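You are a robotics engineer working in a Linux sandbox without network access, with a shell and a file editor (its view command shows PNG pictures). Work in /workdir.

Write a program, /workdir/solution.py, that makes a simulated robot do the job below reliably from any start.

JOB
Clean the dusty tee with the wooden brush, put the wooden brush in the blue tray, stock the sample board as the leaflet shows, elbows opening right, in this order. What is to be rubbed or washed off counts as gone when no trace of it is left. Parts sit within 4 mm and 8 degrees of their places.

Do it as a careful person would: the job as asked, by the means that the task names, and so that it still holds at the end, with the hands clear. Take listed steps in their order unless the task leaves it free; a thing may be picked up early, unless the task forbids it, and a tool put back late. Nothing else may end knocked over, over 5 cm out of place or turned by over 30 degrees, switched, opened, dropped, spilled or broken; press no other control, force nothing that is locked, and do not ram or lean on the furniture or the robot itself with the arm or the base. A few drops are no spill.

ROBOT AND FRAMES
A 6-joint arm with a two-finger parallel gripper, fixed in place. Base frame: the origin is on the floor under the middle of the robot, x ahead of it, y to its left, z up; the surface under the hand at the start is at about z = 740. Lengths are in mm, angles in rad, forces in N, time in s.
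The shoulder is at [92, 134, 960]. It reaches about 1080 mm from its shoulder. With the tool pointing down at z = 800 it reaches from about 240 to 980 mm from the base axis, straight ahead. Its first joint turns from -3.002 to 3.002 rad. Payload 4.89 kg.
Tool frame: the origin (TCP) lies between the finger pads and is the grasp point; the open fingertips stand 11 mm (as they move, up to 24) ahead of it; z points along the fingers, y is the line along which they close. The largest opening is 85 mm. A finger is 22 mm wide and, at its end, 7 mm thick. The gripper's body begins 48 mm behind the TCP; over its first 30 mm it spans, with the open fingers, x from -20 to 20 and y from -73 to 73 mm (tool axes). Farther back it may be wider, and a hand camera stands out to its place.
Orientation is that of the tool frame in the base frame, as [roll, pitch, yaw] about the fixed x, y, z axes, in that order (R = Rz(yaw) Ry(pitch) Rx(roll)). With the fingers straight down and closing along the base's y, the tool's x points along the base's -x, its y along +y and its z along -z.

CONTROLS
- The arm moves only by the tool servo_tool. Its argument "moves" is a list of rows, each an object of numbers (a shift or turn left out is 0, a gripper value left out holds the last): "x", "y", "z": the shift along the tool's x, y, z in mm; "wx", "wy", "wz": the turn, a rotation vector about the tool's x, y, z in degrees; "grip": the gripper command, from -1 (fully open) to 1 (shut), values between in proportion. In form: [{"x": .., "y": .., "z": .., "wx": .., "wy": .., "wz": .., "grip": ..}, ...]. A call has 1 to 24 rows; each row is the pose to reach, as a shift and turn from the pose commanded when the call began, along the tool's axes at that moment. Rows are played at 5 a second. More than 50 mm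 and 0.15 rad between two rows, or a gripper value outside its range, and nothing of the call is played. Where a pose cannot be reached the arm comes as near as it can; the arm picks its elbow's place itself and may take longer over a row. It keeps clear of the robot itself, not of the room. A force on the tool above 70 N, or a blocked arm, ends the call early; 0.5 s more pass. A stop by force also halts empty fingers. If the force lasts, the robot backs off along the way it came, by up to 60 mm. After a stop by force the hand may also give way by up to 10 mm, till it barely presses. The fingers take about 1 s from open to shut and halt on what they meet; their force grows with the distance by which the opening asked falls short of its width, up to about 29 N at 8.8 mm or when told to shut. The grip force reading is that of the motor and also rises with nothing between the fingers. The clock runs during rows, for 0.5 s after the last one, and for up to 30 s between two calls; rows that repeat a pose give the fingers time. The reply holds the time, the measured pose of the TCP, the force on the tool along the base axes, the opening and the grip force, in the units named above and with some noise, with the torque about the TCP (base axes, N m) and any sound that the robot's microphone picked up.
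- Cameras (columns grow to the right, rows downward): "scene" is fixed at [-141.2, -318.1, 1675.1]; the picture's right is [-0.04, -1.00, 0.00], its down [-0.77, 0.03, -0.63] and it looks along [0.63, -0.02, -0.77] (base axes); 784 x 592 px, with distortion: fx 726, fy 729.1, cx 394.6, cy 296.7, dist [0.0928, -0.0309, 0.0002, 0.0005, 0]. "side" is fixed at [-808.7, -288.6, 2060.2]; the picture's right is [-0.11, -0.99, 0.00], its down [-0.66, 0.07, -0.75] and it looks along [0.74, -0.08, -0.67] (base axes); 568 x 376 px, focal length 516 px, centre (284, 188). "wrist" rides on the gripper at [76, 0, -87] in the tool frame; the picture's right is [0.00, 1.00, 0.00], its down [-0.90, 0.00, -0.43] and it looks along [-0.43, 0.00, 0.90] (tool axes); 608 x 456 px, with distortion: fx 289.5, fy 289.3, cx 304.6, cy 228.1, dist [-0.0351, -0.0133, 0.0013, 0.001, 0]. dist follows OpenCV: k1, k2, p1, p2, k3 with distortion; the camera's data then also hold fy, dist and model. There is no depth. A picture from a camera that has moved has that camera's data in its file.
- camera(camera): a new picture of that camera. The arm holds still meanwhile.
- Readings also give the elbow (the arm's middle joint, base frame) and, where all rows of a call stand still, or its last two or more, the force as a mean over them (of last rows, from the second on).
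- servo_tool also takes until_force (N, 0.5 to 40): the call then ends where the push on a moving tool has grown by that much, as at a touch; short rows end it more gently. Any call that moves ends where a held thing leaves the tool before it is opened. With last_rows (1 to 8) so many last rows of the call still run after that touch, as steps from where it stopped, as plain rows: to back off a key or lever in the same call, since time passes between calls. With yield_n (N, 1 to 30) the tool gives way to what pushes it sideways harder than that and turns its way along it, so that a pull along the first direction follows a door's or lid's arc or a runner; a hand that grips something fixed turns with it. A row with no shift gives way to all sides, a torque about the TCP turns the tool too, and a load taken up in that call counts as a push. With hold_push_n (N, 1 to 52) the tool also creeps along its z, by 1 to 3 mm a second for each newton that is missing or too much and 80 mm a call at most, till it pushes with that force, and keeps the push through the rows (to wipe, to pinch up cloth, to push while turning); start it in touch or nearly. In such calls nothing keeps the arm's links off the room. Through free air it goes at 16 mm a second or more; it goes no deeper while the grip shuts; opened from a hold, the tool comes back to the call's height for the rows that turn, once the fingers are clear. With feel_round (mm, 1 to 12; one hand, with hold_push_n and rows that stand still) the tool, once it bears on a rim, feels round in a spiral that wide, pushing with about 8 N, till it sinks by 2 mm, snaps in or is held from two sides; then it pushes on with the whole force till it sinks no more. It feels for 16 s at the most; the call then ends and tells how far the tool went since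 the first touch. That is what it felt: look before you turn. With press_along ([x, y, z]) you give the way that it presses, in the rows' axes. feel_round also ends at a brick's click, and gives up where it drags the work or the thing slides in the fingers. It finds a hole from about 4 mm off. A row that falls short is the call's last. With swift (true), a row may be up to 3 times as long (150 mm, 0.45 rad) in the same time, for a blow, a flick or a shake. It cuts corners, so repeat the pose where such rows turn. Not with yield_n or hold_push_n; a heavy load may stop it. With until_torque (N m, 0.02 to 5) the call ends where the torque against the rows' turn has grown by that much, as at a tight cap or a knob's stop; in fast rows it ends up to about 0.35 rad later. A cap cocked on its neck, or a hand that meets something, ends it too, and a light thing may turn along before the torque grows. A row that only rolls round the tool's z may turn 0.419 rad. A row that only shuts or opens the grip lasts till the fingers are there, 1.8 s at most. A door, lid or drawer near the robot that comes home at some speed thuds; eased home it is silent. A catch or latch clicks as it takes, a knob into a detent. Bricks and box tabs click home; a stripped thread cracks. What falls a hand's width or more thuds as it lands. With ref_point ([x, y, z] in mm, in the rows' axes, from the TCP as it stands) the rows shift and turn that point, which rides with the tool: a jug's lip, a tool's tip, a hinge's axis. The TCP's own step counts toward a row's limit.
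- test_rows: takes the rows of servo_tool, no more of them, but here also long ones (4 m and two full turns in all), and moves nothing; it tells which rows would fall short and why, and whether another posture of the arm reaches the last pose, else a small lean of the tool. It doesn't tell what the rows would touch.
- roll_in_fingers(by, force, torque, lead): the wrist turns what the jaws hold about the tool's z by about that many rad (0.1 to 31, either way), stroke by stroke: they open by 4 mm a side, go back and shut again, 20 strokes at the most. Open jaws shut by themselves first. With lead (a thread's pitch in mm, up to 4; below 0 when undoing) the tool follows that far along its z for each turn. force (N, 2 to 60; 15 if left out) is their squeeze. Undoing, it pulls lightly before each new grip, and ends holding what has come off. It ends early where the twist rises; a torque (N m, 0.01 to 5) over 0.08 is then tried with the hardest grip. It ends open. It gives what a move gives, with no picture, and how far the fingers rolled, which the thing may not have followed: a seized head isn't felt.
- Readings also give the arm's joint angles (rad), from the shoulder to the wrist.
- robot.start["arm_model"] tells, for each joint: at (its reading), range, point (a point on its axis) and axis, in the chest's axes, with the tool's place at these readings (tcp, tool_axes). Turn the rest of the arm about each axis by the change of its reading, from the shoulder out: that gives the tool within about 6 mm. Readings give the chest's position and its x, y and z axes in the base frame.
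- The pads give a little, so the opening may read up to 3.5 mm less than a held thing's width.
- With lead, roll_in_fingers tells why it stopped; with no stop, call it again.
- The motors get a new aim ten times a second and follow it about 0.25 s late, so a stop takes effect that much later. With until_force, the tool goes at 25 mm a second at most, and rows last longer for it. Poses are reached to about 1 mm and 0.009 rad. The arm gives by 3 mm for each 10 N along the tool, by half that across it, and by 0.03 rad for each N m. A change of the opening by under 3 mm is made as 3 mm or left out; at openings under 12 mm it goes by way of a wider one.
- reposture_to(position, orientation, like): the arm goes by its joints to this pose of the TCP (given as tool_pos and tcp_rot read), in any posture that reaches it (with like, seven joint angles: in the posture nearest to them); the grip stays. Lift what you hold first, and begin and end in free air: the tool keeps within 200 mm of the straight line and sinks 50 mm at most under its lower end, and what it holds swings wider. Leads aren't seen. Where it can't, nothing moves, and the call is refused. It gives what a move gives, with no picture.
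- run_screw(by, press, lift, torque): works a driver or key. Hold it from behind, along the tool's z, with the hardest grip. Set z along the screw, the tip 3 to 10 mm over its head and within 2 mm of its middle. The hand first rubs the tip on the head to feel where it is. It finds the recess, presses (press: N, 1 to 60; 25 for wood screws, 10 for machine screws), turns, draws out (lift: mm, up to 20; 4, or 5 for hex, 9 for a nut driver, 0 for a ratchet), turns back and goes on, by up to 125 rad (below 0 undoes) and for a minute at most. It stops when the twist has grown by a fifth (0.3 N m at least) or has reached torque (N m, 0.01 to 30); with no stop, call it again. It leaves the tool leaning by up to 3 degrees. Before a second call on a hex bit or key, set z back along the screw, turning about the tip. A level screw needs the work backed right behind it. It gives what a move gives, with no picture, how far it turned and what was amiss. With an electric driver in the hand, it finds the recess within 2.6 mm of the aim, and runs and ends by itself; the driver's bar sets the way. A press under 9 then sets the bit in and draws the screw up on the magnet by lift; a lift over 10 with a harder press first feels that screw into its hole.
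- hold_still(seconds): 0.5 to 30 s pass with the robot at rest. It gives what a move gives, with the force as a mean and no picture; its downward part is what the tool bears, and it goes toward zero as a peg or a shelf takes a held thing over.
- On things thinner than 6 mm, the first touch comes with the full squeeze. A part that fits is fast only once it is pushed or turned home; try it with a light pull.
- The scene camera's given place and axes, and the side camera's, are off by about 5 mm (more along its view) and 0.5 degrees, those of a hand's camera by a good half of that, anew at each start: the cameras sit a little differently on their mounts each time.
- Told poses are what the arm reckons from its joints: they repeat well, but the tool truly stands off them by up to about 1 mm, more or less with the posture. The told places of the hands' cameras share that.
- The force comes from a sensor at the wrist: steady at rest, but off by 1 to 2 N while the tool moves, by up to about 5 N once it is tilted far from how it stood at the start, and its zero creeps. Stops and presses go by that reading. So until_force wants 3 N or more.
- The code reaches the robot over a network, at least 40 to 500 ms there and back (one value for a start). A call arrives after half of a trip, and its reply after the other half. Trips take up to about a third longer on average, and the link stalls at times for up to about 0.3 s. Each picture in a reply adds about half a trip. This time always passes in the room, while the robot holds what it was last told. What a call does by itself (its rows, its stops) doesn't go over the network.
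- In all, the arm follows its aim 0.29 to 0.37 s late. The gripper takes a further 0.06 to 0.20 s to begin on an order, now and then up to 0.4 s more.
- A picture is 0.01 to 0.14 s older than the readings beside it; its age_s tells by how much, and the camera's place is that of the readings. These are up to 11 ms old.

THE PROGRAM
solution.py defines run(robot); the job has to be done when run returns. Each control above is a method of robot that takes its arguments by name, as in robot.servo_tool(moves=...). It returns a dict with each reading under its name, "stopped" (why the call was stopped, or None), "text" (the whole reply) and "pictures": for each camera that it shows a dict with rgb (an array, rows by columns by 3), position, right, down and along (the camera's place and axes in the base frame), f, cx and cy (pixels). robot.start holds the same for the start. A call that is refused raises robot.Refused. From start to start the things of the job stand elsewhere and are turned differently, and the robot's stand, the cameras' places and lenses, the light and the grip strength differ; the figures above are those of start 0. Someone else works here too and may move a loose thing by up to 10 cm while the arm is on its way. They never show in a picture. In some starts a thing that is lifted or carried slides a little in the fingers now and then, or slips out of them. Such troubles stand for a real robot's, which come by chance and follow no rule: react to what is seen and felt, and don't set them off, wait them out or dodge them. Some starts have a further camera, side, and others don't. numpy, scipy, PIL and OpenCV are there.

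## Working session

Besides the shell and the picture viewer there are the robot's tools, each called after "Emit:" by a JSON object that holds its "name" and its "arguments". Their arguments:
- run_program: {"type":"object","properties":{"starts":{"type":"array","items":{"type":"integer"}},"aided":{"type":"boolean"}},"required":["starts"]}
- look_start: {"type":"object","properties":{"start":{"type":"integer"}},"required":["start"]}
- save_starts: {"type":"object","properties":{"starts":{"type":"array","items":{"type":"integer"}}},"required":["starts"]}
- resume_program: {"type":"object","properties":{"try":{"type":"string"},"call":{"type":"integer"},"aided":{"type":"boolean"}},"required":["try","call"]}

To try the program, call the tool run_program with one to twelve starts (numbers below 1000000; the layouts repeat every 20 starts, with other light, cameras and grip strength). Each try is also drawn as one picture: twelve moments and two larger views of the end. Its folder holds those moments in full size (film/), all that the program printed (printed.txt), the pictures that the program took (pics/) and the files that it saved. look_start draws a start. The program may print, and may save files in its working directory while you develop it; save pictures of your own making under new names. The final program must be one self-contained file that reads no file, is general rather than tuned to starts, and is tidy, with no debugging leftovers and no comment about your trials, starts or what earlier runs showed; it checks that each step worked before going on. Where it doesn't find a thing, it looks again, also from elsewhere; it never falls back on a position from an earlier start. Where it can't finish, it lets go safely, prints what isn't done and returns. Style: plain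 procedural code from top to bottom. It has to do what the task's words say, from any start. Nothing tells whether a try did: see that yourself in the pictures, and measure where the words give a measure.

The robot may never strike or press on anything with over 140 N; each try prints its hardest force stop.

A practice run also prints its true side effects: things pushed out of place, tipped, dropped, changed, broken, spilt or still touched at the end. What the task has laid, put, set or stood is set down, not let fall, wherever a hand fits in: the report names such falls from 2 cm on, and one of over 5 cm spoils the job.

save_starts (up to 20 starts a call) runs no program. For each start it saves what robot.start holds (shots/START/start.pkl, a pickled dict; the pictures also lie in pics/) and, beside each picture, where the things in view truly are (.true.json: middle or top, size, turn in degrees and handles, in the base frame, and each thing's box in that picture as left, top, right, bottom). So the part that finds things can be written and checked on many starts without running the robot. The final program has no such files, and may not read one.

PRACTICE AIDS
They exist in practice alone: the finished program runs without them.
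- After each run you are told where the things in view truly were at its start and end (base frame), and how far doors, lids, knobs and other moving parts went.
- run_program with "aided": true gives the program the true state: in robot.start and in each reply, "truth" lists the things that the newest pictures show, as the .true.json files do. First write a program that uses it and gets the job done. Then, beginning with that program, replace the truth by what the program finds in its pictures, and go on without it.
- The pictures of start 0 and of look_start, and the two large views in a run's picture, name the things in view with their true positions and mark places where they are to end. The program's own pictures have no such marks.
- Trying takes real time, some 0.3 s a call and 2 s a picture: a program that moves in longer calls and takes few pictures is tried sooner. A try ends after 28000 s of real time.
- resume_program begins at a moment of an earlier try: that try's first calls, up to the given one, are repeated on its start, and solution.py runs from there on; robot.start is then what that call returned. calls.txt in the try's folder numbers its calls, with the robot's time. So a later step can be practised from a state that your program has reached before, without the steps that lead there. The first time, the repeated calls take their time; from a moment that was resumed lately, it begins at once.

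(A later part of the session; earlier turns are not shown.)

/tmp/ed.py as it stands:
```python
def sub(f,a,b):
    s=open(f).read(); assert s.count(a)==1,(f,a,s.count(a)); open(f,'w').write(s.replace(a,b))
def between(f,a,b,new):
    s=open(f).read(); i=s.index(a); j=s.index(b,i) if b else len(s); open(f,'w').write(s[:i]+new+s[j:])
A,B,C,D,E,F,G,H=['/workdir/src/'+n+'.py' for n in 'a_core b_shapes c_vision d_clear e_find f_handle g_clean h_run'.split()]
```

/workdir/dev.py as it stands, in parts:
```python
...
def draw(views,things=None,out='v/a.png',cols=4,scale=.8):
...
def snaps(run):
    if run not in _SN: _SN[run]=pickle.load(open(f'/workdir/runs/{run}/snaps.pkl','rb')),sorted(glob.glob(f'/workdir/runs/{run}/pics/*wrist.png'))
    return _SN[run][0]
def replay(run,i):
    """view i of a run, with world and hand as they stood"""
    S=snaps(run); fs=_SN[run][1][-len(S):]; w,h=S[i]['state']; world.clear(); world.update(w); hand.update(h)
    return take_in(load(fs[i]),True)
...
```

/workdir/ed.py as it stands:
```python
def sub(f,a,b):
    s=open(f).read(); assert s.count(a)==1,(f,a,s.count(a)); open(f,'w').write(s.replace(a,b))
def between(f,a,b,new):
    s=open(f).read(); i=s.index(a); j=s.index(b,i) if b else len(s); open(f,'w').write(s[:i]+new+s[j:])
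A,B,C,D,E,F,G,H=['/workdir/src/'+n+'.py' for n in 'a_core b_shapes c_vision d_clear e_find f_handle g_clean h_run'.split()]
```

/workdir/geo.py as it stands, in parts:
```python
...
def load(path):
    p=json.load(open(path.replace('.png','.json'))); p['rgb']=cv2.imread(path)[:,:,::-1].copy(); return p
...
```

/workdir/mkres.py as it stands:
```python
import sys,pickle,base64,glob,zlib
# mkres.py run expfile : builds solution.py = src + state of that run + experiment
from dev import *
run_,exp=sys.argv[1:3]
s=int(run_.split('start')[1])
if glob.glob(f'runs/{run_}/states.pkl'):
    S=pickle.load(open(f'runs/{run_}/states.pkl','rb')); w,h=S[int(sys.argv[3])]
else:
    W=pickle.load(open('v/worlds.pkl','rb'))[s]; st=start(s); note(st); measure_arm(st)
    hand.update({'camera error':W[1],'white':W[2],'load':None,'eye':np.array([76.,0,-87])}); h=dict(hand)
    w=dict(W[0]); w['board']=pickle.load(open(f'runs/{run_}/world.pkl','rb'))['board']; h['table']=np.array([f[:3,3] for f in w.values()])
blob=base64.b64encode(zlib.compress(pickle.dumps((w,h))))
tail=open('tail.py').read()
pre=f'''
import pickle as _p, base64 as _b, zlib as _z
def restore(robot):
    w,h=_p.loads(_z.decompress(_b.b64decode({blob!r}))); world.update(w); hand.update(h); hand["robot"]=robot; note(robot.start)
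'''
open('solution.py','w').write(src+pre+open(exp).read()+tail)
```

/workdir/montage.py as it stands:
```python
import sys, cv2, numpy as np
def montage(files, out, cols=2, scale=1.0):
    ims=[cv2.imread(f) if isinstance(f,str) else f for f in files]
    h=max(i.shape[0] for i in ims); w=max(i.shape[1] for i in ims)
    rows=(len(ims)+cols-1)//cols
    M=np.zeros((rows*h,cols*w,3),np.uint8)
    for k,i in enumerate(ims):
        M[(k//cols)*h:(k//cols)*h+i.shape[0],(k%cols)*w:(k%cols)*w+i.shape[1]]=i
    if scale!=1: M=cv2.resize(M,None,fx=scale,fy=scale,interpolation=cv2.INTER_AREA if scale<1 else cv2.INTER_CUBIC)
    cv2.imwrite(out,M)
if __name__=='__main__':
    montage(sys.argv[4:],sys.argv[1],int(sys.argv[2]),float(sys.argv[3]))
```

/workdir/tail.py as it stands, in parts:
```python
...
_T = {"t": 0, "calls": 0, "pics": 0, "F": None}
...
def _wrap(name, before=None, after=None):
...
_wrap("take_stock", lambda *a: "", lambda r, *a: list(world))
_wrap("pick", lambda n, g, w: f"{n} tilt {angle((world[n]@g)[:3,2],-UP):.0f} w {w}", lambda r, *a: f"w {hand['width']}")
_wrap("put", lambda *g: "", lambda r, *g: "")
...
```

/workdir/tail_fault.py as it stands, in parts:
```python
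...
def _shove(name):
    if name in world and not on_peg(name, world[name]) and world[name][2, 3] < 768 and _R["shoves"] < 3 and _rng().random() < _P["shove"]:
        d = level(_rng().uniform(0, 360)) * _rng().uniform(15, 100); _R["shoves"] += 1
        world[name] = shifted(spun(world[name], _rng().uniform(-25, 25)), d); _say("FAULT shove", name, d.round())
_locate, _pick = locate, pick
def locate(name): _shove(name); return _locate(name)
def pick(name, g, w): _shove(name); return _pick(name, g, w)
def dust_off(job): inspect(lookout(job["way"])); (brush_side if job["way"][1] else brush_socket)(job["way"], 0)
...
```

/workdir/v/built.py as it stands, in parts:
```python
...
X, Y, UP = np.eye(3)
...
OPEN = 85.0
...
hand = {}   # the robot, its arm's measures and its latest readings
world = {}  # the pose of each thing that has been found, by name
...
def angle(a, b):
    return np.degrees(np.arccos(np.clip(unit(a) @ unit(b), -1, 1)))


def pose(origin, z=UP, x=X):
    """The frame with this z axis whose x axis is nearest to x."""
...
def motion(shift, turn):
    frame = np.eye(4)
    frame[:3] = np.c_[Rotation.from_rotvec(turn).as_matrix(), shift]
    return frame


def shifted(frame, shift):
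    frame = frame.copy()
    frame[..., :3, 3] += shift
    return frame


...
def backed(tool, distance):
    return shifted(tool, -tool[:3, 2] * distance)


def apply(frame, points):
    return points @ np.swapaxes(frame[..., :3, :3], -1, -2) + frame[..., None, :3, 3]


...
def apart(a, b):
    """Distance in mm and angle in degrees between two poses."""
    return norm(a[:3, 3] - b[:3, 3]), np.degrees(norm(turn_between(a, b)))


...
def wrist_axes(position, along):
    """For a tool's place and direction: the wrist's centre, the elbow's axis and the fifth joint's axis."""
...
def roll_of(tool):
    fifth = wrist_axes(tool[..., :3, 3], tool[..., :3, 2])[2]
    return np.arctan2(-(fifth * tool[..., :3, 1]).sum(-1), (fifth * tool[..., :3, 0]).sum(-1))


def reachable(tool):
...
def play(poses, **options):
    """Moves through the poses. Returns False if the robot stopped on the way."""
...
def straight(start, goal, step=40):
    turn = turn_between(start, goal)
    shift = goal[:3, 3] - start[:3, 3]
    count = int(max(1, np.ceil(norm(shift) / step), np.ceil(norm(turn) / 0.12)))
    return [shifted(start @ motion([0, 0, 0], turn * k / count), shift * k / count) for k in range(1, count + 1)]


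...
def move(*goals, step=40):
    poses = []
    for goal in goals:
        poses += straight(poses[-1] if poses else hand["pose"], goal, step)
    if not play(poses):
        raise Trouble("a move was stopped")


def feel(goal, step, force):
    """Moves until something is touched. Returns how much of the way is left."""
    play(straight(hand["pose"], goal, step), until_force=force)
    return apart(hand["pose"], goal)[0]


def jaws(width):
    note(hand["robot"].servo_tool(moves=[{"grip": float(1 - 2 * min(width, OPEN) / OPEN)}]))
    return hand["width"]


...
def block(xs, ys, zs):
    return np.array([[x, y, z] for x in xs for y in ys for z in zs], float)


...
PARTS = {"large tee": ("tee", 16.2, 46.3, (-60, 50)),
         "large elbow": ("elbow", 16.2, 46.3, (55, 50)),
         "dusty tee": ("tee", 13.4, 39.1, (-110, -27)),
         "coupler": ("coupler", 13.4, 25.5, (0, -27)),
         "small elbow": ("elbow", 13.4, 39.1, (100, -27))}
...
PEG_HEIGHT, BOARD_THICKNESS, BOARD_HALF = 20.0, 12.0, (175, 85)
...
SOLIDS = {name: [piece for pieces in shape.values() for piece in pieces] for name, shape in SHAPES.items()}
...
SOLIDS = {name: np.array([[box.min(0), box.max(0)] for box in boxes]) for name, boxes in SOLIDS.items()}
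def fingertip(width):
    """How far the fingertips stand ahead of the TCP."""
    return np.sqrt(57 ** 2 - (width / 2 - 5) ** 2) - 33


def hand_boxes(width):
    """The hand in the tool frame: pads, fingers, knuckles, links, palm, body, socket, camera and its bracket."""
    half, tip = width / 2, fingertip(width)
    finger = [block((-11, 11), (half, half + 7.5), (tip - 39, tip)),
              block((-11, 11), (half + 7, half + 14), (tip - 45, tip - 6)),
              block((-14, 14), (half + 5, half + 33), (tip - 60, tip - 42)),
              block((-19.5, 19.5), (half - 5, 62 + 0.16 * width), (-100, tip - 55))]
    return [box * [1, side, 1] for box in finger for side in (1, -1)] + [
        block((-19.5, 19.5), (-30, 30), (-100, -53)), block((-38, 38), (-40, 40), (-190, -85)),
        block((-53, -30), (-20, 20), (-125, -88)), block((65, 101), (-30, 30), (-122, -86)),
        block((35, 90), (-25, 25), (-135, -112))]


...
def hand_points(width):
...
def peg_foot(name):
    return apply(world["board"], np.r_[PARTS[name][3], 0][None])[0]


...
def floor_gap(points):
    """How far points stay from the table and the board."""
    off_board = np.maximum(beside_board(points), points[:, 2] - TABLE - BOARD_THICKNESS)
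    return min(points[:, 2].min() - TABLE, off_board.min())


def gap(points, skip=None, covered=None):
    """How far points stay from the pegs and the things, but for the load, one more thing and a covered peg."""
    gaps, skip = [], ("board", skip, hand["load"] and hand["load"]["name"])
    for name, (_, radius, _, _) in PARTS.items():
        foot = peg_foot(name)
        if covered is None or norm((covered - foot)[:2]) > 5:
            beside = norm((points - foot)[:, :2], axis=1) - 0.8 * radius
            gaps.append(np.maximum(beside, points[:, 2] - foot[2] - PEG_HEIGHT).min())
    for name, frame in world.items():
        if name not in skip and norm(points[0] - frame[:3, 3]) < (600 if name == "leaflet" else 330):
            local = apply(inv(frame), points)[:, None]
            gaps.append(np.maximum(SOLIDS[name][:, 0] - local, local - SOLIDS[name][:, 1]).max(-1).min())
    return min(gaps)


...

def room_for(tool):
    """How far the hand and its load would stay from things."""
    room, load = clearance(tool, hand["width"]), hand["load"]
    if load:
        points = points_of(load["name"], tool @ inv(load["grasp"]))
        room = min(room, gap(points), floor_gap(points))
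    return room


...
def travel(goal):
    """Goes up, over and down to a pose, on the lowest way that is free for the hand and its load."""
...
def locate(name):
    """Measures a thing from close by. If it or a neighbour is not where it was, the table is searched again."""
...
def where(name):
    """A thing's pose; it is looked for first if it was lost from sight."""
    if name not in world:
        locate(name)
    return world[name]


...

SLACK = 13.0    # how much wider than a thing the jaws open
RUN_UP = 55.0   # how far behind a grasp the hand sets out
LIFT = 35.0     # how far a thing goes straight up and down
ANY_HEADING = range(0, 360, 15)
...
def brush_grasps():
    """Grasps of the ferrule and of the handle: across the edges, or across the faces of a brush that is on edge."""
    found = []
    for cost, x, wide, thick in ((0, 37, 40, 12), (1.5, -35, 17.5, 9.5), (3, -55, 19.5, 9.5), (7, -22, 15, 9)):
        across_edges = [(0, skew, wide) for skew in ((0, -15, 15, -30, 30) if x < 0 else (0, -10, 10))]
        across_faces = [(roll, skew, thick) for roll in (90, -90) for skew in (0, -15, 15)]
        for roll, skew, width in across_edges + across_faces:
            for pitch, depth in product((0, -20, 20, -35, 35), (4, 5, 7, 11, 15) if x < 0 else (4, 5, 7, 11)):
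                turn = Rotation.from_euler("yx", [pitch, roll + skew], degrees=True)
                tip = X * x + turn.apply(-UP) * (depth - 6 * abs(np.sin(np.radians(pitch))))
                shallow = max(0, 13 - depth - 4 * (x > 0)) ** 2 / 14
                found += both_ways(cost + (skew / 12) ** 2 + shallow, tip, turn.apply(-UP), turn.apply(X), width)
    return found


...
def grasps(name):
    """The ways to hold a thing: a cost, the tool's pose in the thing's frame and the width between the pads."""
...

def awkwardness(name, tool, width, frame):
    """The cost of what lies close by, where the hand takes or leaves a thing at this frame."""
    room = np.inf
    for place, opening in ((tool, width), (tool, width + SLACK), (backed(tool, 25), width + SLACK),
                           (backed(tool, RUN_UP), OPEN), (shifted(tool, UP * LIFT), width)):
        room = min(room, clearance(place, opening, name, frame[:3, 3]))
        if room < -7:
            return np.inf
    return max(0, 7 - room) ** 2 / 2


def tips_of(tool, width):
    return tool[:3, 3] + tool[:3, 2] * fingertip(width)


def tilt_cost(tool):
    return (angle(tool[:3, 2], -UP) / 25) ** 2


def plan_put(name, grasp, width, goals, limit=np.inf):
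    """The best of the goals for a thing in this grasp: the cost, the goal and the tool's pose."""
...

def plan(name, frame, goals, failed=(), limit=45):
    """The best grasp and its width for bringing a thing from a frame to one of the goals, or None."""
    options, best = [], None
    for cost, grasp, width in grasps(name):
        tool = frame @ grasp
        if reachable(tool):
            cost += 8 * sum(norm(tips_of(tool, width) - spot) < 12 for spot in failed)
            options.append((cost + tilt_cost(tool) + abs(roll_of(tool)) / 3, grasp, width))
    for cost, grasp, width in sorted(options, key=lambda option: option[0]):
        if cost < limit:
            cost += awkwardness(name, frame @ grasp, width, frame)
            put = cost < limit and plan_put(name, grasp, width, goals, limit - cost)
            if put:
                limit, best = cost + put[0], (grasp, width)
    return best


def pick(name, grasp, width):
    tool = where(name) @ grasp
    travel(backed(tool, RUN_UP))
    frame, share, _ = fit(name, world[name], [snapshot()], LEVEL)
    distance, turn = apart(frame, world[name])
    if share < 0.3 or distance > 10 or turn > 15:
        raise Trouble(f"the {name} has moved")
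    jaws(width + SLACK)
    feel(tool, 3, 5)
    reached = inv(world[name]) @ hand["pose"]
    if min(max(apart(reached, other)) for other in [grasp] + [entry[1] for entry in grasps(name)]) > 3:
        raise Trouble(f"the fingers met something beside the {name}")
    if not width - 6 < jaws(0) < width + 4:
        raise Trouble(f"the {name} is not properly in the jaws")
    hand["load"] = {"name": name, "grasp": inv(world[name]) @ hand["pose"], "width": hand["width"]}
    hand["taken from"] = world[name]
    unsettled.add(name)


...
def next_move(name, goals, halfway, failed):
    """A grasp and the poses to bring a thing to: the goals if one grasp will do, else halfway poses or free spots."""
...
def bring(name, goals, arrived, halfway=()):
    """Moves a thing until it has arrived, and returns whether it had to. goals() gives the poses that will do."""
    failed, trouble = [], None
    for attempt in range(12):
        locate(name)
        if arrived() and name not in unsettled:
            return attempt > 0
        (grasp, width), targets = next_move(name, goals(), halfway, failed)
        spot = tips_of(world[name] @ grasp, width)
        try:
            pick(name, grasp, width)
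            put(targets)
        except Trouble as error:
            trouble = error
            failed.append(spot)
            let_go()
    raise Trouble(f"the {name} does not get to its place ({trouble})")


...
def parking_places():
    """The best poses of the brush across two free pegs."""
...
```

```bash
cd /workdir && cat dev.py; for s in 142 151 155 157 159; do echo == $s; tail -5 runs/054_start$s/log.txt | cut -c1-220; done
```

```text
import glob, json, time, sys
import numpy as np, cv2
from geo import load, start
from montage import montage
src=''.join(open(f).read() for f in sorted(glob.glob('/workdir/src/*.py')))
exec(compile(src,'built','exec'))
open('/workdir/v/built.py','w').write(src)
def folder(s): return glob.glob(f'/workdir/runs/0[34][90]_start{s}')[0]
MOUNTS={}
def views_of(s,idx):
    fs=sorted(glob.glob(folder(s)+'/pics/*wrist.png'))[1:]
    if s not in MOUNTS:
        st=start(s); note(st); p=st['pictures']['wrist']; MOUNTS[s]=np.linalg.inv(hand['pose'])@pose(p['position'],p['along'],np.array(p['right']))
    out=[]
    for i in idx:
        if i>=len(fs): continue
        p=load(fs[i]); hand['pose']=pose(p['position'],p['along'],np.array(p['right']))@np.linalg.inv(MOUNTS[s]); hand['width']=85.
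        out.append(take_in(p,True))
    return out
def truth_of(s): return json.load(open(folder(s)+'/seen.json'))
hand.update({'camera error':np.eye(4),'white':np.full(3,200.)})
def draw(views,things=None,out='v/a.png',cols=4,scale=.8):
    ims=[]
    for v in views:
        im=np.clip(v['rgb'][:,:,::-1],0,255).astype(np.uint8).copy()
        for n,F in (things or world).items():
            for c,p in SHAPES[n].items():
                for q in project(v,apply(F,outline(p,F,v,np.ones_like(v['clear'])))): cv2.circle(im,(int(round(q[0])),int(round(q[1]))),0,(0,0,255),-1)
        ims.append(im)
    if out: montage(ims,out,cols,scale)
    return ims
def start_views(s):
    st=start(s); note(st); return [take_in(p,k=='wrist') for k,p in st['pictures'].items()]
def true_part(name,T):
    t=T[{'large tee':'large sample tee','large elbow':'large sample elbow','dusty tee':'dusty tee','coupler':'small sample coupler','small elbow':'small sample elbow'}[name]]
    return np.array(t['centre']),t['yaw']
def bbox_centre(name,F):
    P=np.vstack([q for p in SHAPES[name].values() for q in p]); return apply(F,(P.min(0)+P.max(0))[None]/2)[0]
import pickle
def run_views(run,idx,s=None):
    """views of an old run without snaps.pkl"""
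    s=int(run.split('start')[1]); W=pickle.load(open('v/worlds.pkl','rb'))[s]; hand['camera error'],hand['white']=W[1],W[2]; hand['load']=None
    fs=sorted(glob.glob(f'runs/{run}/pics/*wrist.png'))[1:]
    st=start(s); note(st); measure_arm(st); p=st['pictures']['wrist']; M=np.linalg.inv(hand['pose'])@pose(p['position'],p['along'],np.array(p['right']))
    out=[]
    for i in idx:
        p=load(fs[i]); hand['pose']=pose(p['position'],p['along'],np.array(p['right']))@np.linalg.inv(M); hand['width']=85.
        out.append(take_in(p,True))
    return out
_SN={}
def snaps(run):
    if run not in _SN: _SN[run]=pickle.load(open(f'/workdir/runs/{run}/snaps.pkl','rb')),sorted(glob.glob(f'/workdir/runs/{run}/pics/*wrist.png'))
    return _SN[run][0]
def replay(run,i):
    """view i of a run, with world and hand as they stood"""
    S=snaps(run); fs=_SN[run][1][-len(S):]; w,h=S[i]['state']; world.clear(); world.update(w); hand.update(h)
    return take_in(load(fs[i]),True)
def tagged(run,tag): return [i for i,s in enumerate(snaps(run)) if tag in s['tags'][:3]]
== 142
[747 c313 p102] TROUBLE in pick the fingers met something beside the brush
[747 c313 p102] let_go 
[761 c322 p105] locate -> brush [741.9, -298.3, 758.0] x-172.2 up[-0.0, -0.0, 1.0]
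[761 c322 p105] TROUBLE in next_move no way to take hold of the brush
[761 c322 p105] let_go 
== 151
[754 c314 p91] take_stock 
[754 c314 p91] take_stock -> ['board', 'leaflet', 'tray', 'large tee', 'large elbow', 'dusty tee', 'small elbow', 'coupler', 'brush']
[769 c320 p94] locate -> brush [834.6, -526.2, 746.0] x37.9 up[-0.0, 0.0, 1.0]
[769 c320 p94] TROUBLE in next_move no way to take hold of the brush
[769 c320 p94] let_go 
== 155
[220 c116 p36] take_stock 
[220 c116 p36] take_stock -> ['board', 'leaflet', 'tray', 'large tee', 'large elbow', 'dusty tee', 'small elbow', 'coupler', 'brush']
[232 c122 p39] locate -> brush [810.8, -308.3, 750.9] x-129.2 up[0.05, -0.29, 0.95]
[232 c122 p39] TROUBLE in next_move no way to take hold of the brush
[232 c122 p39] let_go 
== 157
[798 c418 p136] take_stock 
[798 c418 p136] take_stock -> ['board', 'leaflet', 'tray', 'large tee', 'large elbow', 'dusty tee', 'small elbow', 'coupler', 'brush']
[809 c424 p139] locate -> brush [595.0, -284.4, 746.0] x-147.4 up[-0.0, -0.0, 1.0]
[809 c424 p139] TROUBLE in next_move no way to take hold of the brush
[809 c424 p139] let_go 
== 159
[221 c111 p39] TROUBLE in pick the fingers met something beside the brush
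[221 c111 p39] let_go 
[234 c120 p42] locate -> brush [530.7, -363.1, 746.0] x52.5 up[-0.0, -0.0, 1.0]
[234 c120 p42] TROUBLE in next_move no way to take hold of the brush
[234 c120 p42] let_go 
```

```bash
cd /workdir
cat > t30.py <<'E'
from dev import *
ims=[]
for s in (142,151,155,157,159):
    run=f'054_start{s}'; n=len(snaps(run))
    v=replay(run,n-2); W=pickle.load(open(f'runs/{run}/world.pkl','rb')); world.clear(); world.update(W)
    ims+=draw([v],{'brush':W['brush']},out=None)
    L=inv(W['board'])@W['brush']
    print(s,'board coords',L[:3,3].round(1),'x',L[:3,0].round(2),'leaflet',(inv(W['board'])@W['leaflet'])[:3,3].round(0), 'r',norm(W['brush'][:2,3]).round())
    print('   ',{k:(inv(W['board'])@F)[:3,3].round(0).tolist() for k,F in W.items() if k not in('board','brush','leaflet')})
montage(ims,'v/a.png',3,.9)
E
python t30.py; grep -n "pick\|TROUBLE\|feel" runs/054_start159/log.txt | tail -12 | cut -c1-200;  grep -n "pick\|TROUBLE\|feel" runs/054_start142/log.txt | tail -22 | cut -c1-200
```

```text
142 board coords [-14.2  47.4   6. ] x [ 0.8 -0.6  0. ] leaflet [ 53. 167. -10.] r 800.0
    {'tray': [416.0, -9.0, -12.0], 'large tee': [-207.0, 51.0, 4.0], 'large elbow': [57.0, -158.0, 4.0], 'small elbow': [-217.0, -174.0, 1.0], 'coupler': [-94.0, -180.0, 1.0], 'dusty tee': [100.0, -27.0, 39.0]}
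151 board coords [-18.8 123.2  -6. ] x [-0.99  0.12  0.  ] leaflet [-16. 225. -10.] r 987.0
    {'tray': [395.0, 22.0, -12.0], 'large tee': [-383.0, -4.0, 4.0], 'large elbow': [2.0, -213.0, 4.0], 'dusty tee': [100.0, -27.0, 39.0], 'small elbow': [-228.0, -181.0, 8.0], 'coupler': [-86.0, -179.0, 1.0]}
155 board coords [-55.5 102.3  -1.1] x [0.99 0.1  0.05] leaflet [ 36. 153. -10.] r 867.0
    {'tray': [369.0, 22.0, -12.0], 'large tee': [-354.0, -112.0, 4.0], 'large elbow': [40.0, -136.0, 4.0], 'dusty tee': [100.0, -27.0, 39.0], 'small elbow': [-198.0, -161.0, 1.0], 'coupler': [-56.0, -178.0, 1.0]}
157 board coords [  30.6 -116.7   -6. ] x [ 0.98 -0.22 -0.  ] leaflet [117. 239. -10.] r 659.0
    {'tray': [393.0, -25.0, -12.0], 'large tee': [-234.0, -27.0, 4.0], 'large elbow': [-4.0, -153.0, 4.0], 'dusty tee': [100.0, -27.0, 39.0], 'small elbow': [-171.0, -179.0, 1.0], 'coupler': [-58.0, -156.0, 1.0]}
159 board coords [  81.2 -106.5   -6. ] x [-0.99 -0.13 -0.  ] leaflet [ 25. 195. -10.] r 643.0
    {'tray': [392.0, -55.0, -12.0], 'large tee': [-281.0, 20.0, 4.0], 'large elbow': [9.0, -187.0, 4.0], 'dusty tee': [100.0, -27.0, 39.0], 'small elbow': [-224.0, -144.0, 1.0], 'coupler': [-90.0, -149.0, 1.0]}
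16:[101 c52 p21] pick dusty tee tilt 35 w 26.8
17:[112 c56 p22] feel -> left 0.8 F [-0.2, 0.4, -3.2]
18:[114 c57 p22] pick -> w 26.9
20:[126 c61 p22] feel -> left 0.9 F [-1.0, 0.8, 8.6]
24:[140 c70 p25] pick brush tilt 45 w 40.0
25:[150 c74 p26] feel -> left 0.6 F [-0.7, -1.7, 4.8]
26:[151 c75 p26] pick -> w 40.0
28:[159 c79 p26] TROUBLE in travel the brush slipped
34:[201 c107 p38] pick brush tilt 30 w 12
36:[221 c111 p39] feel -> left 13.1 F [-1.8, 1.9, -1.2]
37:[221 c111 p39] TROUBLE in pick the fingers met something beside the brush
40:[234 c120 p42] TROUBLE in next_move no way to take hold of the brush
65:[444 c189 p60] pick -> w 26.9
68:[459 c192 p60] feel -> left 2.1 F [-1.5, -1.2, 0.9]
72:[476 c201 p63] pick brush tilt 45 w 40.0
73:[492 c206 p64] feel -> left 0.6 F [-1.2, -1.2, 1.0]
74:[495 c207 p64] pick -> w 40.0
76:[509 c212 p64] TROUBLE in travel the brush slipped
82:[560 c239 p76] pick brush tilt 0 w 40
84:[578 c243 p77] feel -> left 13.7 F [-0.5, 1.8, -0.3]
85:[578 c243 p77] TROUBLE in pick the fingers met something beside the brush
89:[593 c252 p80] pick brush tilt 0 w 40
91:[611 c256 p81] feel -> left 14.8 F [-0.6, 0.1, 0.1]
92:[611 c256 p81] TROUBLE in pick the fingers met something beside the brush
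96:[625 c265 p84] pick brush tilt 0 w 40
98:[644 c269 p85] feel -> left 9.1 F [1.4, 1.2, 0.4]
99:[644 c269 p85] TROUBLE in pick the fingers met something beside the brush
106:[695 c296 p97] pick brush tilt 0 w 40
108:[714 c300 p98] feel -> left 9.3 F [1.2, 1.6, 0.4]
109:[714 c300 p98] TROUBLE in pick the fingers met something beside the brush
113:[728 c309 p101] pick brush tilt 0 w 40
115:[747 c313 p102] feel -> left 13.1 F [0.3, 2.3, -0.9]
116:[747 c313 p102] TROUBLE in pick the fingers met something beside the brush
119:[761 c322 p105] TROUBLE in next_move no way to take hold of the brush
```

View /workdir/v/a.png

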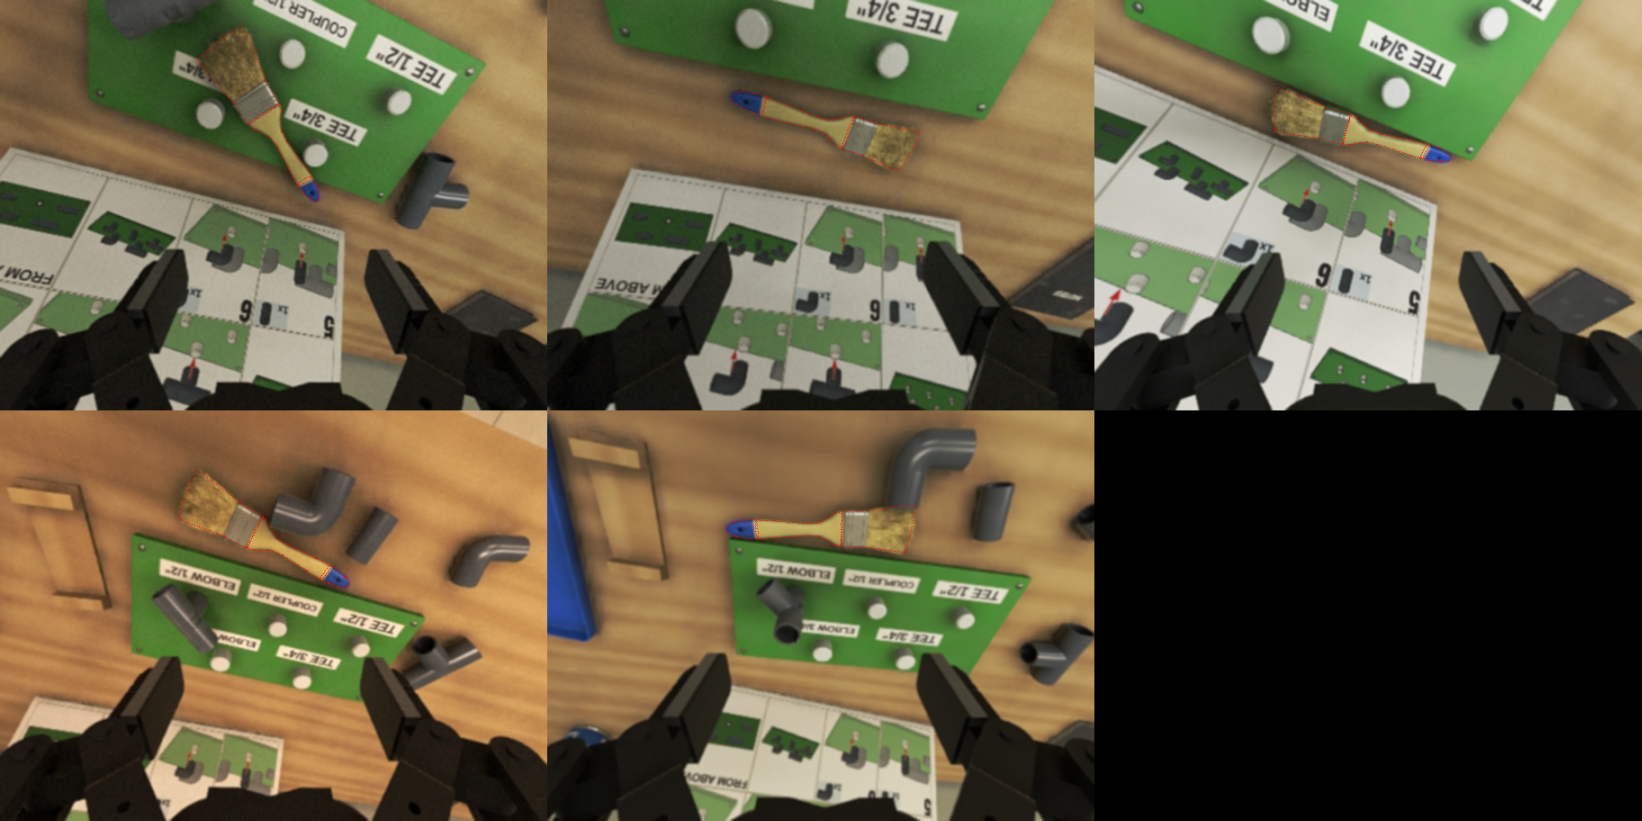

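```bash
cd /workdir && cp -r src src_bak054 && cat > e30.py <<'E'
from ed import *
sub(B,"block((-11, 11), (half + 7, half + 14), (tip - 45, tip - 6)),","block((-11, 11), (half + 7, half + 11), (tip - 45, tip - 8)),")
between(D,"def gap(points","def room_for",'''def peg_gap(points, covered=None):
    """How far points stay from the pegs, but for one that is covered by a part."""
    gaps = []
    for name, (_, radius, _, _) in PARTS.items():
        foot = peg_foot(name)
        if covered is None or norm((covered - foot)[:2]) > 5:
            beside = norm((points - foot)[:, :2], axis=1) - 0.8 * radius
            gaps.append(np.maximum(beside, points[:, 2] - foot[2] - PEG_HEIGHT).min())
    return min(gaps)


def gap(points, skip=None, covered=None):
    """How far points stay from the pegs and from the boxes round the things, but for the load and one more thing."""
    gaps, skip = [peg_gap(points, covered)], ("board", skip, hand["load"] and hand["load"]["name"])
    for name, frame in world.items():
        if name not in skip and norm(points[0] - frame[:3, 3]) < (600 if name == "leaflet" else 330):
            local = apply(inv(frame), points)[:, None]
            gaps.append(np.maximum(SOLIDS[name][:, 0] - local, local - SOLIDS[name][:, 1]).max(-1).min())
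    return min(gaps)


def clearance(tool, width, skip=None, covered=None):
    """How far the hand and wrist stay from things; minus infinity if the pose is not to be had."""
    points = apply(tool, hand_points(round(width)))
    if not reachable(tool) or floor_gap(points) < 0.5 or peg_gap(points, covered) < 0:
        return -np.inf
    centre, across, fifth = wrist_axes(tool[:3, 3], tool[:3, 2])
    joints = centre + np.array([0 * fifth, fifth * hand["knee"], fifth * hand["knee"] - across * hand["offset"]])
    return min(gap(points, skip, covered), min(gap(joints, skip), floor_gap(joints)) - 70)


''')
sub(F,"SLACK = 13.0    # how much wider than a thing the jaws open\n","SLACK = 13.0    # how much wider than a thing the jaws open\nTIGHT = 5.0     # and how much where there is little room\n")
sub(F,"for cost, x, wide, thick in ((0, 37, 40, 12), (1.5, -35, 17.5, 9.5), (3, -55, 19.5, 9.5), (7, -22, 15, 9)):",
"for cost, x, wide, thick in ((0, 37, 40, 12), (1.5, -35, 17.5, 9.5), (3, -55, 19.5, 9.5), (7, -22, 15, 9),\n                                 (10, -10, 14, 9), (14, -78, 19.5, 9.5)):")
between(F,"def awkwardness","def tips_of",'''def awkwardness(name, tool, width, frame, slack=SLACK):
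    """The cost of what lies close by, where the hand takes or leaves a thing at this frame."""
    room = np.inf
    for place, opening in ((tool, width + slack), (tool, width), (backed(tool, 25), width + slack),
                           (backed(tool, RUN_UP), OPEN), (shifted(tool, UP * LIFT), width)):
        room = min(room, clearance(place, opening, name, frame[:3, 3]))
        if room < -7:
            return np.inf
    return max(0, 7 - room) ** 2 / 2


''')
between(F,"def plan(name","    tool = where(name) @ grasp",'''def plan(name, frame, goals, failed=(), limit=45):
    """The best grasp, its width and the jaws' slack for bringing a thing from a frame to one of the goals, or None."""
    options, best = [], None
    for cost, grasp, width in grasps(name):
        tool = frame @ grasp
        if reachable(tool):
            cost += 8 * sum(norm(tips_of(tool, width) - spot) < 12 for spot in failed)
            cost += tilt_cost(tool) + abs(roll_of(tool)) / 3
            options += [(cost, grasp, width, SLACK), (cost + 12, grasp, width, TIGHT)]
    for cost, grasp, width, slack in sorted(options, key=lambda option: option[0]):
        if cost < limit:
            cost += awkwardness(name, frame @ grasp, width, frame, slack)
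            put = cost < limit and plan_put(name, grasp, width, goals, limit - cost)
            if put:
                limit, best = cost + put[0], (grasp, width, slack)
    return best


def pick(name, grasp, width, slack=SLACK):
''')
sub(F,"    jaws(width + SLACK)\n    feel(tool, 3, 5)","    jaws(width + slack)\n    feel(tool, 3, 5)")
sub(F,"(grasp, width), targets = next_move","(grasp, width, slack), targets = next_move")
sub(F,"            pick(name, grasp, width)\n","            pick(name, grasp, width, slack)\n")
sub('/workdir/tail.py','''_wrap("pick", lambda n, g, w: f"{n} tilt {angle((world[n]@g)[:3,2],-UP):.0f} w {w}"''','''_wrap("pick", lambda n, g, w, s=13: f"{n} tilt {angle((world.get(n,np.eye(4))@g)[:3,2],-UP):.0f} w {w} s {s} at {tips_of(g,w).round().tolist()}"''')
sub('/workdir/tail_fault.py',"def pick(name, g, w): _shove(name); return _pick(name, g, w)","def pick(name, *a): _shove(name); return _pick(name, *a)")
E
python e30.py
cat > t31.py <<'E'
from dev import *
for s in (142,151,155,157,159):
    run=f'054_start{s}'; S=pickle.load(open(f'runs/{run}/states.pkl','rb')); w,h=S[max(S)]; hand.update(h); hand['load']=None
    W=pickle.load(open(f'runs/{run}/world.pkl','rb')); world.clear(); world.update(W); t=time.time()
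    try:
        (g,w,sl),tg=next_move('brush',parking_places(),(),[]); T=W['brush']@g
        print(s,'tip',tips_of(g,w).round(1),'along',g[:3,2].round(2),'w',w,sl,'targets',len(tg),'awk',round(awkwardness('brush',T,w,W['brush'],sl),1),'floor',round(floor_gap(apply(T,hand_points(round(w+sl)))),1),round(time.time()-t,1))
    except Trouble as e: print(s,e,round(time.time()-t,1))
E
python t31.py
```

```text
142 tip [-10.   0.  -5.] along [ 0.  0. -1.] w 14 13.0 targets 2 awk 4.0 floor 1.6 0.9
151 no way to take hold of the brush 7.2
155 no way to take hold of the brush 8.3
157 tip [37.  0. -5.] along [ 0.  0. -1.] w 40 13.0 targets 2 awk 1.2 floor 0.7 0.5
159 no way to take hold of the brush 8.7
```

```bash
cd /workdir && tail -3 runs/054_start159/calls.txt; cat > exp30.py <<'E'
def run(robot):
    restore(robot)
    B = world["board"]
    jaws(20)
    w = hand["width"]
    def tool(x, y, z):
        t = B @ pose([x, y, z], -UP, X)
        t = shifted(t, UP * fingertip(w))
        return t if reachable(t) else t @ motion(0 * UP, UP * np.pi)
    travel(tool(-140, -120, 60))
    for d in (2, 5, 7, 9, 10.5):
        move(tool(-140, -112, -d), step=10)
        feel(tool(-140, -95, -d), 0.5, 3)
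        p = (inv(B) @ hand["pose"])[:3, 3]
        print("edge depth", d, "back of finger", round(-85 - p[1] - w / 2, 1), np.round(_T["F"], 1))
        move(tool(-140, -112, -d), step=10)
    move(tool(-140, -112, 60), tool(-110, -70, 60))
    for d in (3, 8, 12, 15, 18):
        move(tool(-110, -66, 20 - d), step=10)
        feel(tool(-110, -48, 20 - d), 0.5, 3)
        p = (inv(B) @ hand["pose"])[:3, 3]
        print("peg depth", d, "back of finger", round(-27 - 10.3 - p[1] - w / 2, 1), np.round(_T["F"], 1))
        move(tool(-110, -66, 20 - d), step=10)
E
python mkres.py 054_start159 exp30.py 119
```

```text
120 233.7 s camera
121 240.7 s servo_tool
122 241.9 s servo_tool
```

Emit:
{"name": "resume_program", "arguments": {"try": "054_start159", "call": 119}}

```text
start 159: the program ran to its end; ended at 309 s after 36 calls; force stops 0; side effects: sample brush was dropped, not set down; wooden brush was let fall 10 cm into its place; picture: runs/055_start159/film.png
truly, at the start (base frame, mm): wooden brush middle [426.0, -563.0, 764.0], turned 54.0 degrees; dusty tee middle [490.0, -366.0, 753.0], turned 87.0 degrees; sample tray top [347.0, -619.0, 744.0], turned -144.0 degrees; large sample tee middle [865.0, -208.0, 756.0], turned 138.0 degrees; large sample elbow middle [546.0, -253.0, 756.0], turned -41.0 degrees; small sample coupler middle [622.0, -212.0, 753.0], turned -29.0 degrees; small sample elbow middle [703.0, -112.0, 753.0], turned 109.0 degrees; brush rest middle [401.0, -510.0, 750.0], turned -48.0 degrees
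truly, at the end (base frame, mm): wooden brush middle [530.0, -363.0, 746.0], turned 53.0 degrees; dusty tee middle [560.0, -432.0, 791.0], turned 180.0 degrees; sample tray top [347.0, -619.0, 744.0], turned -144.0 degrees; large sample tee middle [865.0, -208.0, 756.0], turned 138.0 degrees; large sample elbow middle [545.0, -250.0, 756.0], turned -39.0 degrees; small sample coupler middle [622.0, -212.0, 753.0], turned -29.0 degrees; small sample elbow middle [703.0, -112.0, 753.0], turned 109.0 degrees; sample board leaflet middle [833.0, -613.0, 873.0], turned -146.0 degrees; brush rest middle [401.0, -510.0, 750.0], turned -48.0 degrees
edge depth 2 back of finger 1.7 [-2.1  2.1 -0.3]
edge depth 5 back of finger 4.1 [-0.8  3.   0.4]
edge depth 7 back of finger 12.7 [-1.7  2.3 -0.1]
edge depth 9 back of finger 12.3 [-2.1  1.9 -0.3]
edge depth 10.5 back of finger 14.4 [-0.8  1.6 -0.1]
peg depth 3 back of finger 0.7 [-2.4  1.4  0.3]
peg depth 8 back of finger 11.8 [-1.8  1.8  0.3]
peg depth 12 back of finger 13.9 [-1.5  1.9  0.5]
peg depth 15 back of finger 14.6 [-1.4  1.4 -0.3]
peg depth 18 back of finger 14.6 [-0.9  2.1  0.2]
end t 309 calls 36 pics 0 real 17
```

```bash
cd /workdir && cat > e31.py <<'E'
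from ed import *
sub(B,"block((-11, 11), (half + 7, half + 11), (tip - 45, tip - 8)),","block((-11, 11), (half + 7, half + 14), (tip - 45, tip - 6)),")
E
python e31.py
python t31.py
cat > exp31.py <<'E'
def run(robot):
    restore(robot)
    B = world["board"]
    for x, force, way in ((20, 3, -Y), (37, 3, Y), (-30, 2, -Y), (20, 6, X)):
        locate("brush")
        F = world["brush"]
        jaws(0)
        tool = pose(apply(F, np.array([[x, 0, 0.]]))[0] + UP * (6 + fingertip(0)), -UP, F[:3, 0])
        if not reachable(tool): tool = tool @ motion(0 * UP, UP * np.pi)
        travel(backed(tool, 30))
        left = feel(backed(tool, -6), 1.5, 3)
        d = B[:3, :3] @ way * 20
        play(straight(hand["pose"], shifted(hand["pose"], d), 4), hold_push_n=force)
        print("F", np.round(_T["F"], 1))
        move(backed(hand["pose"], 40), step=15)
        locate("brush")
        print(x, force, "left", round(left, 1), (inv(B) @ F)[:3, 3].round(1), "->", (inv(B) @ world["brush"])[:3, 3].round(1), "turn", round(apart(F, world["brush"])[1]))
E
python mkres.py 054_start159 exp31.py 119
```

```text
142 tip [-10.   0.  -5.] along [ 0.  0. -1.] w 14 13.0 targets 2 awk 3.8 floor 1.6 0.9
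151 no way to take hold of the brush 7.2
155 no way to take hold of the brush 8.9
157 tip [37.  0. -5.] along [ 0.  0. -1.] w 40 5.0 targets 2 awk 0.8 floor 1.7 0.6
159 no way to take hold of the brush 9.6
```

Emit:
{"name": "resume_program", "arguments": {"try": "054_start159", "call": 119}}

```text
start 159: the program ran to its end; ended at 424 s after 108 calls; force stops 0; side effects: sample brush was dropped, not set down; wooden brush was let fall 10 cm into its place; picture: runs/056_start159/film.png
truly, at the start (base frame, mm): wooden brush middle [426.0, -563.0, 764.0], turned 54.0 degrees; dusty tee middle [490.0, -366.0, 753.0], turned 87.0 degrees; sample tray top [347.0, -619.0, 744.0], turned -144.0 degrees; large sample tee middle [865.0, -208.0, 756.0], turned 138.0 degrees; large sample elbow middle [546.0, -253.0, 756.0], turned -41.0 degrees; small sample coupler middle [622.0, -212.0, 753.0], turned -29.0 degrees; small sample elbow middle [703.0, -112.0, 753.0], turned 109.0 degrees; brush rest middle [401.0, -510.0, 750.0], turned -48.0 degrees
truly, at the end (base frame, mm): wooden brush middle [503.0, -365.0, 746.0], turned 47.0 degrees; dusty tee middle [560.0, -432.0, 791.0], turned 180.0 degrees; sample tray top [347.0, -619.0, 744.0], turned -144.0 degrees; large sample tee middle [865.0, -208.0, 756.0], turned 138.0 degrees; large sample elbow middle [538.0, -242.0, 756.0], turned -38.0 degrees; small sample coupler middle [622.0, -212.0, 753.0], turned -29.0 degrees; small sample elbow middle [703.0, -112.0, 753.0], turned 109.0 degrees; brush rest middle [401.0, -510.0, 750.0], turned -48.0 degrees; blue tray middle [347.0, -619.0, 750.0], turned -144.0 degrees; sample board leaflet middle [833.0, -613.0, 873.0],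 turned -146.0 degrees
F [ 0.5 -1.1  3. ]
20 3 left 5.7 [  81.  -106.4   -6. ] -> [  82.  -125.2   -6. ] turn 3
F [-0.7  2.1  3.7]
37 3 left 5.7 [  82.1 -125.4   -6. ] -> [  82.8 -109.7   -6. ] turn 2
F [ 0.9 -0.4  2.5]
-30 2 left 3.9 [  82.8 -109.8   -6. ] -> [  82.8 -124.7   -6. ] turn 1
F [1.7 3.1 7.8]
20 6 left 5.5 [  82.9 -124.5   -6. ] -> [ 102.4 -124.6   -6. ] turn 0
end t 424 calls 108 pics 42 real 77
```

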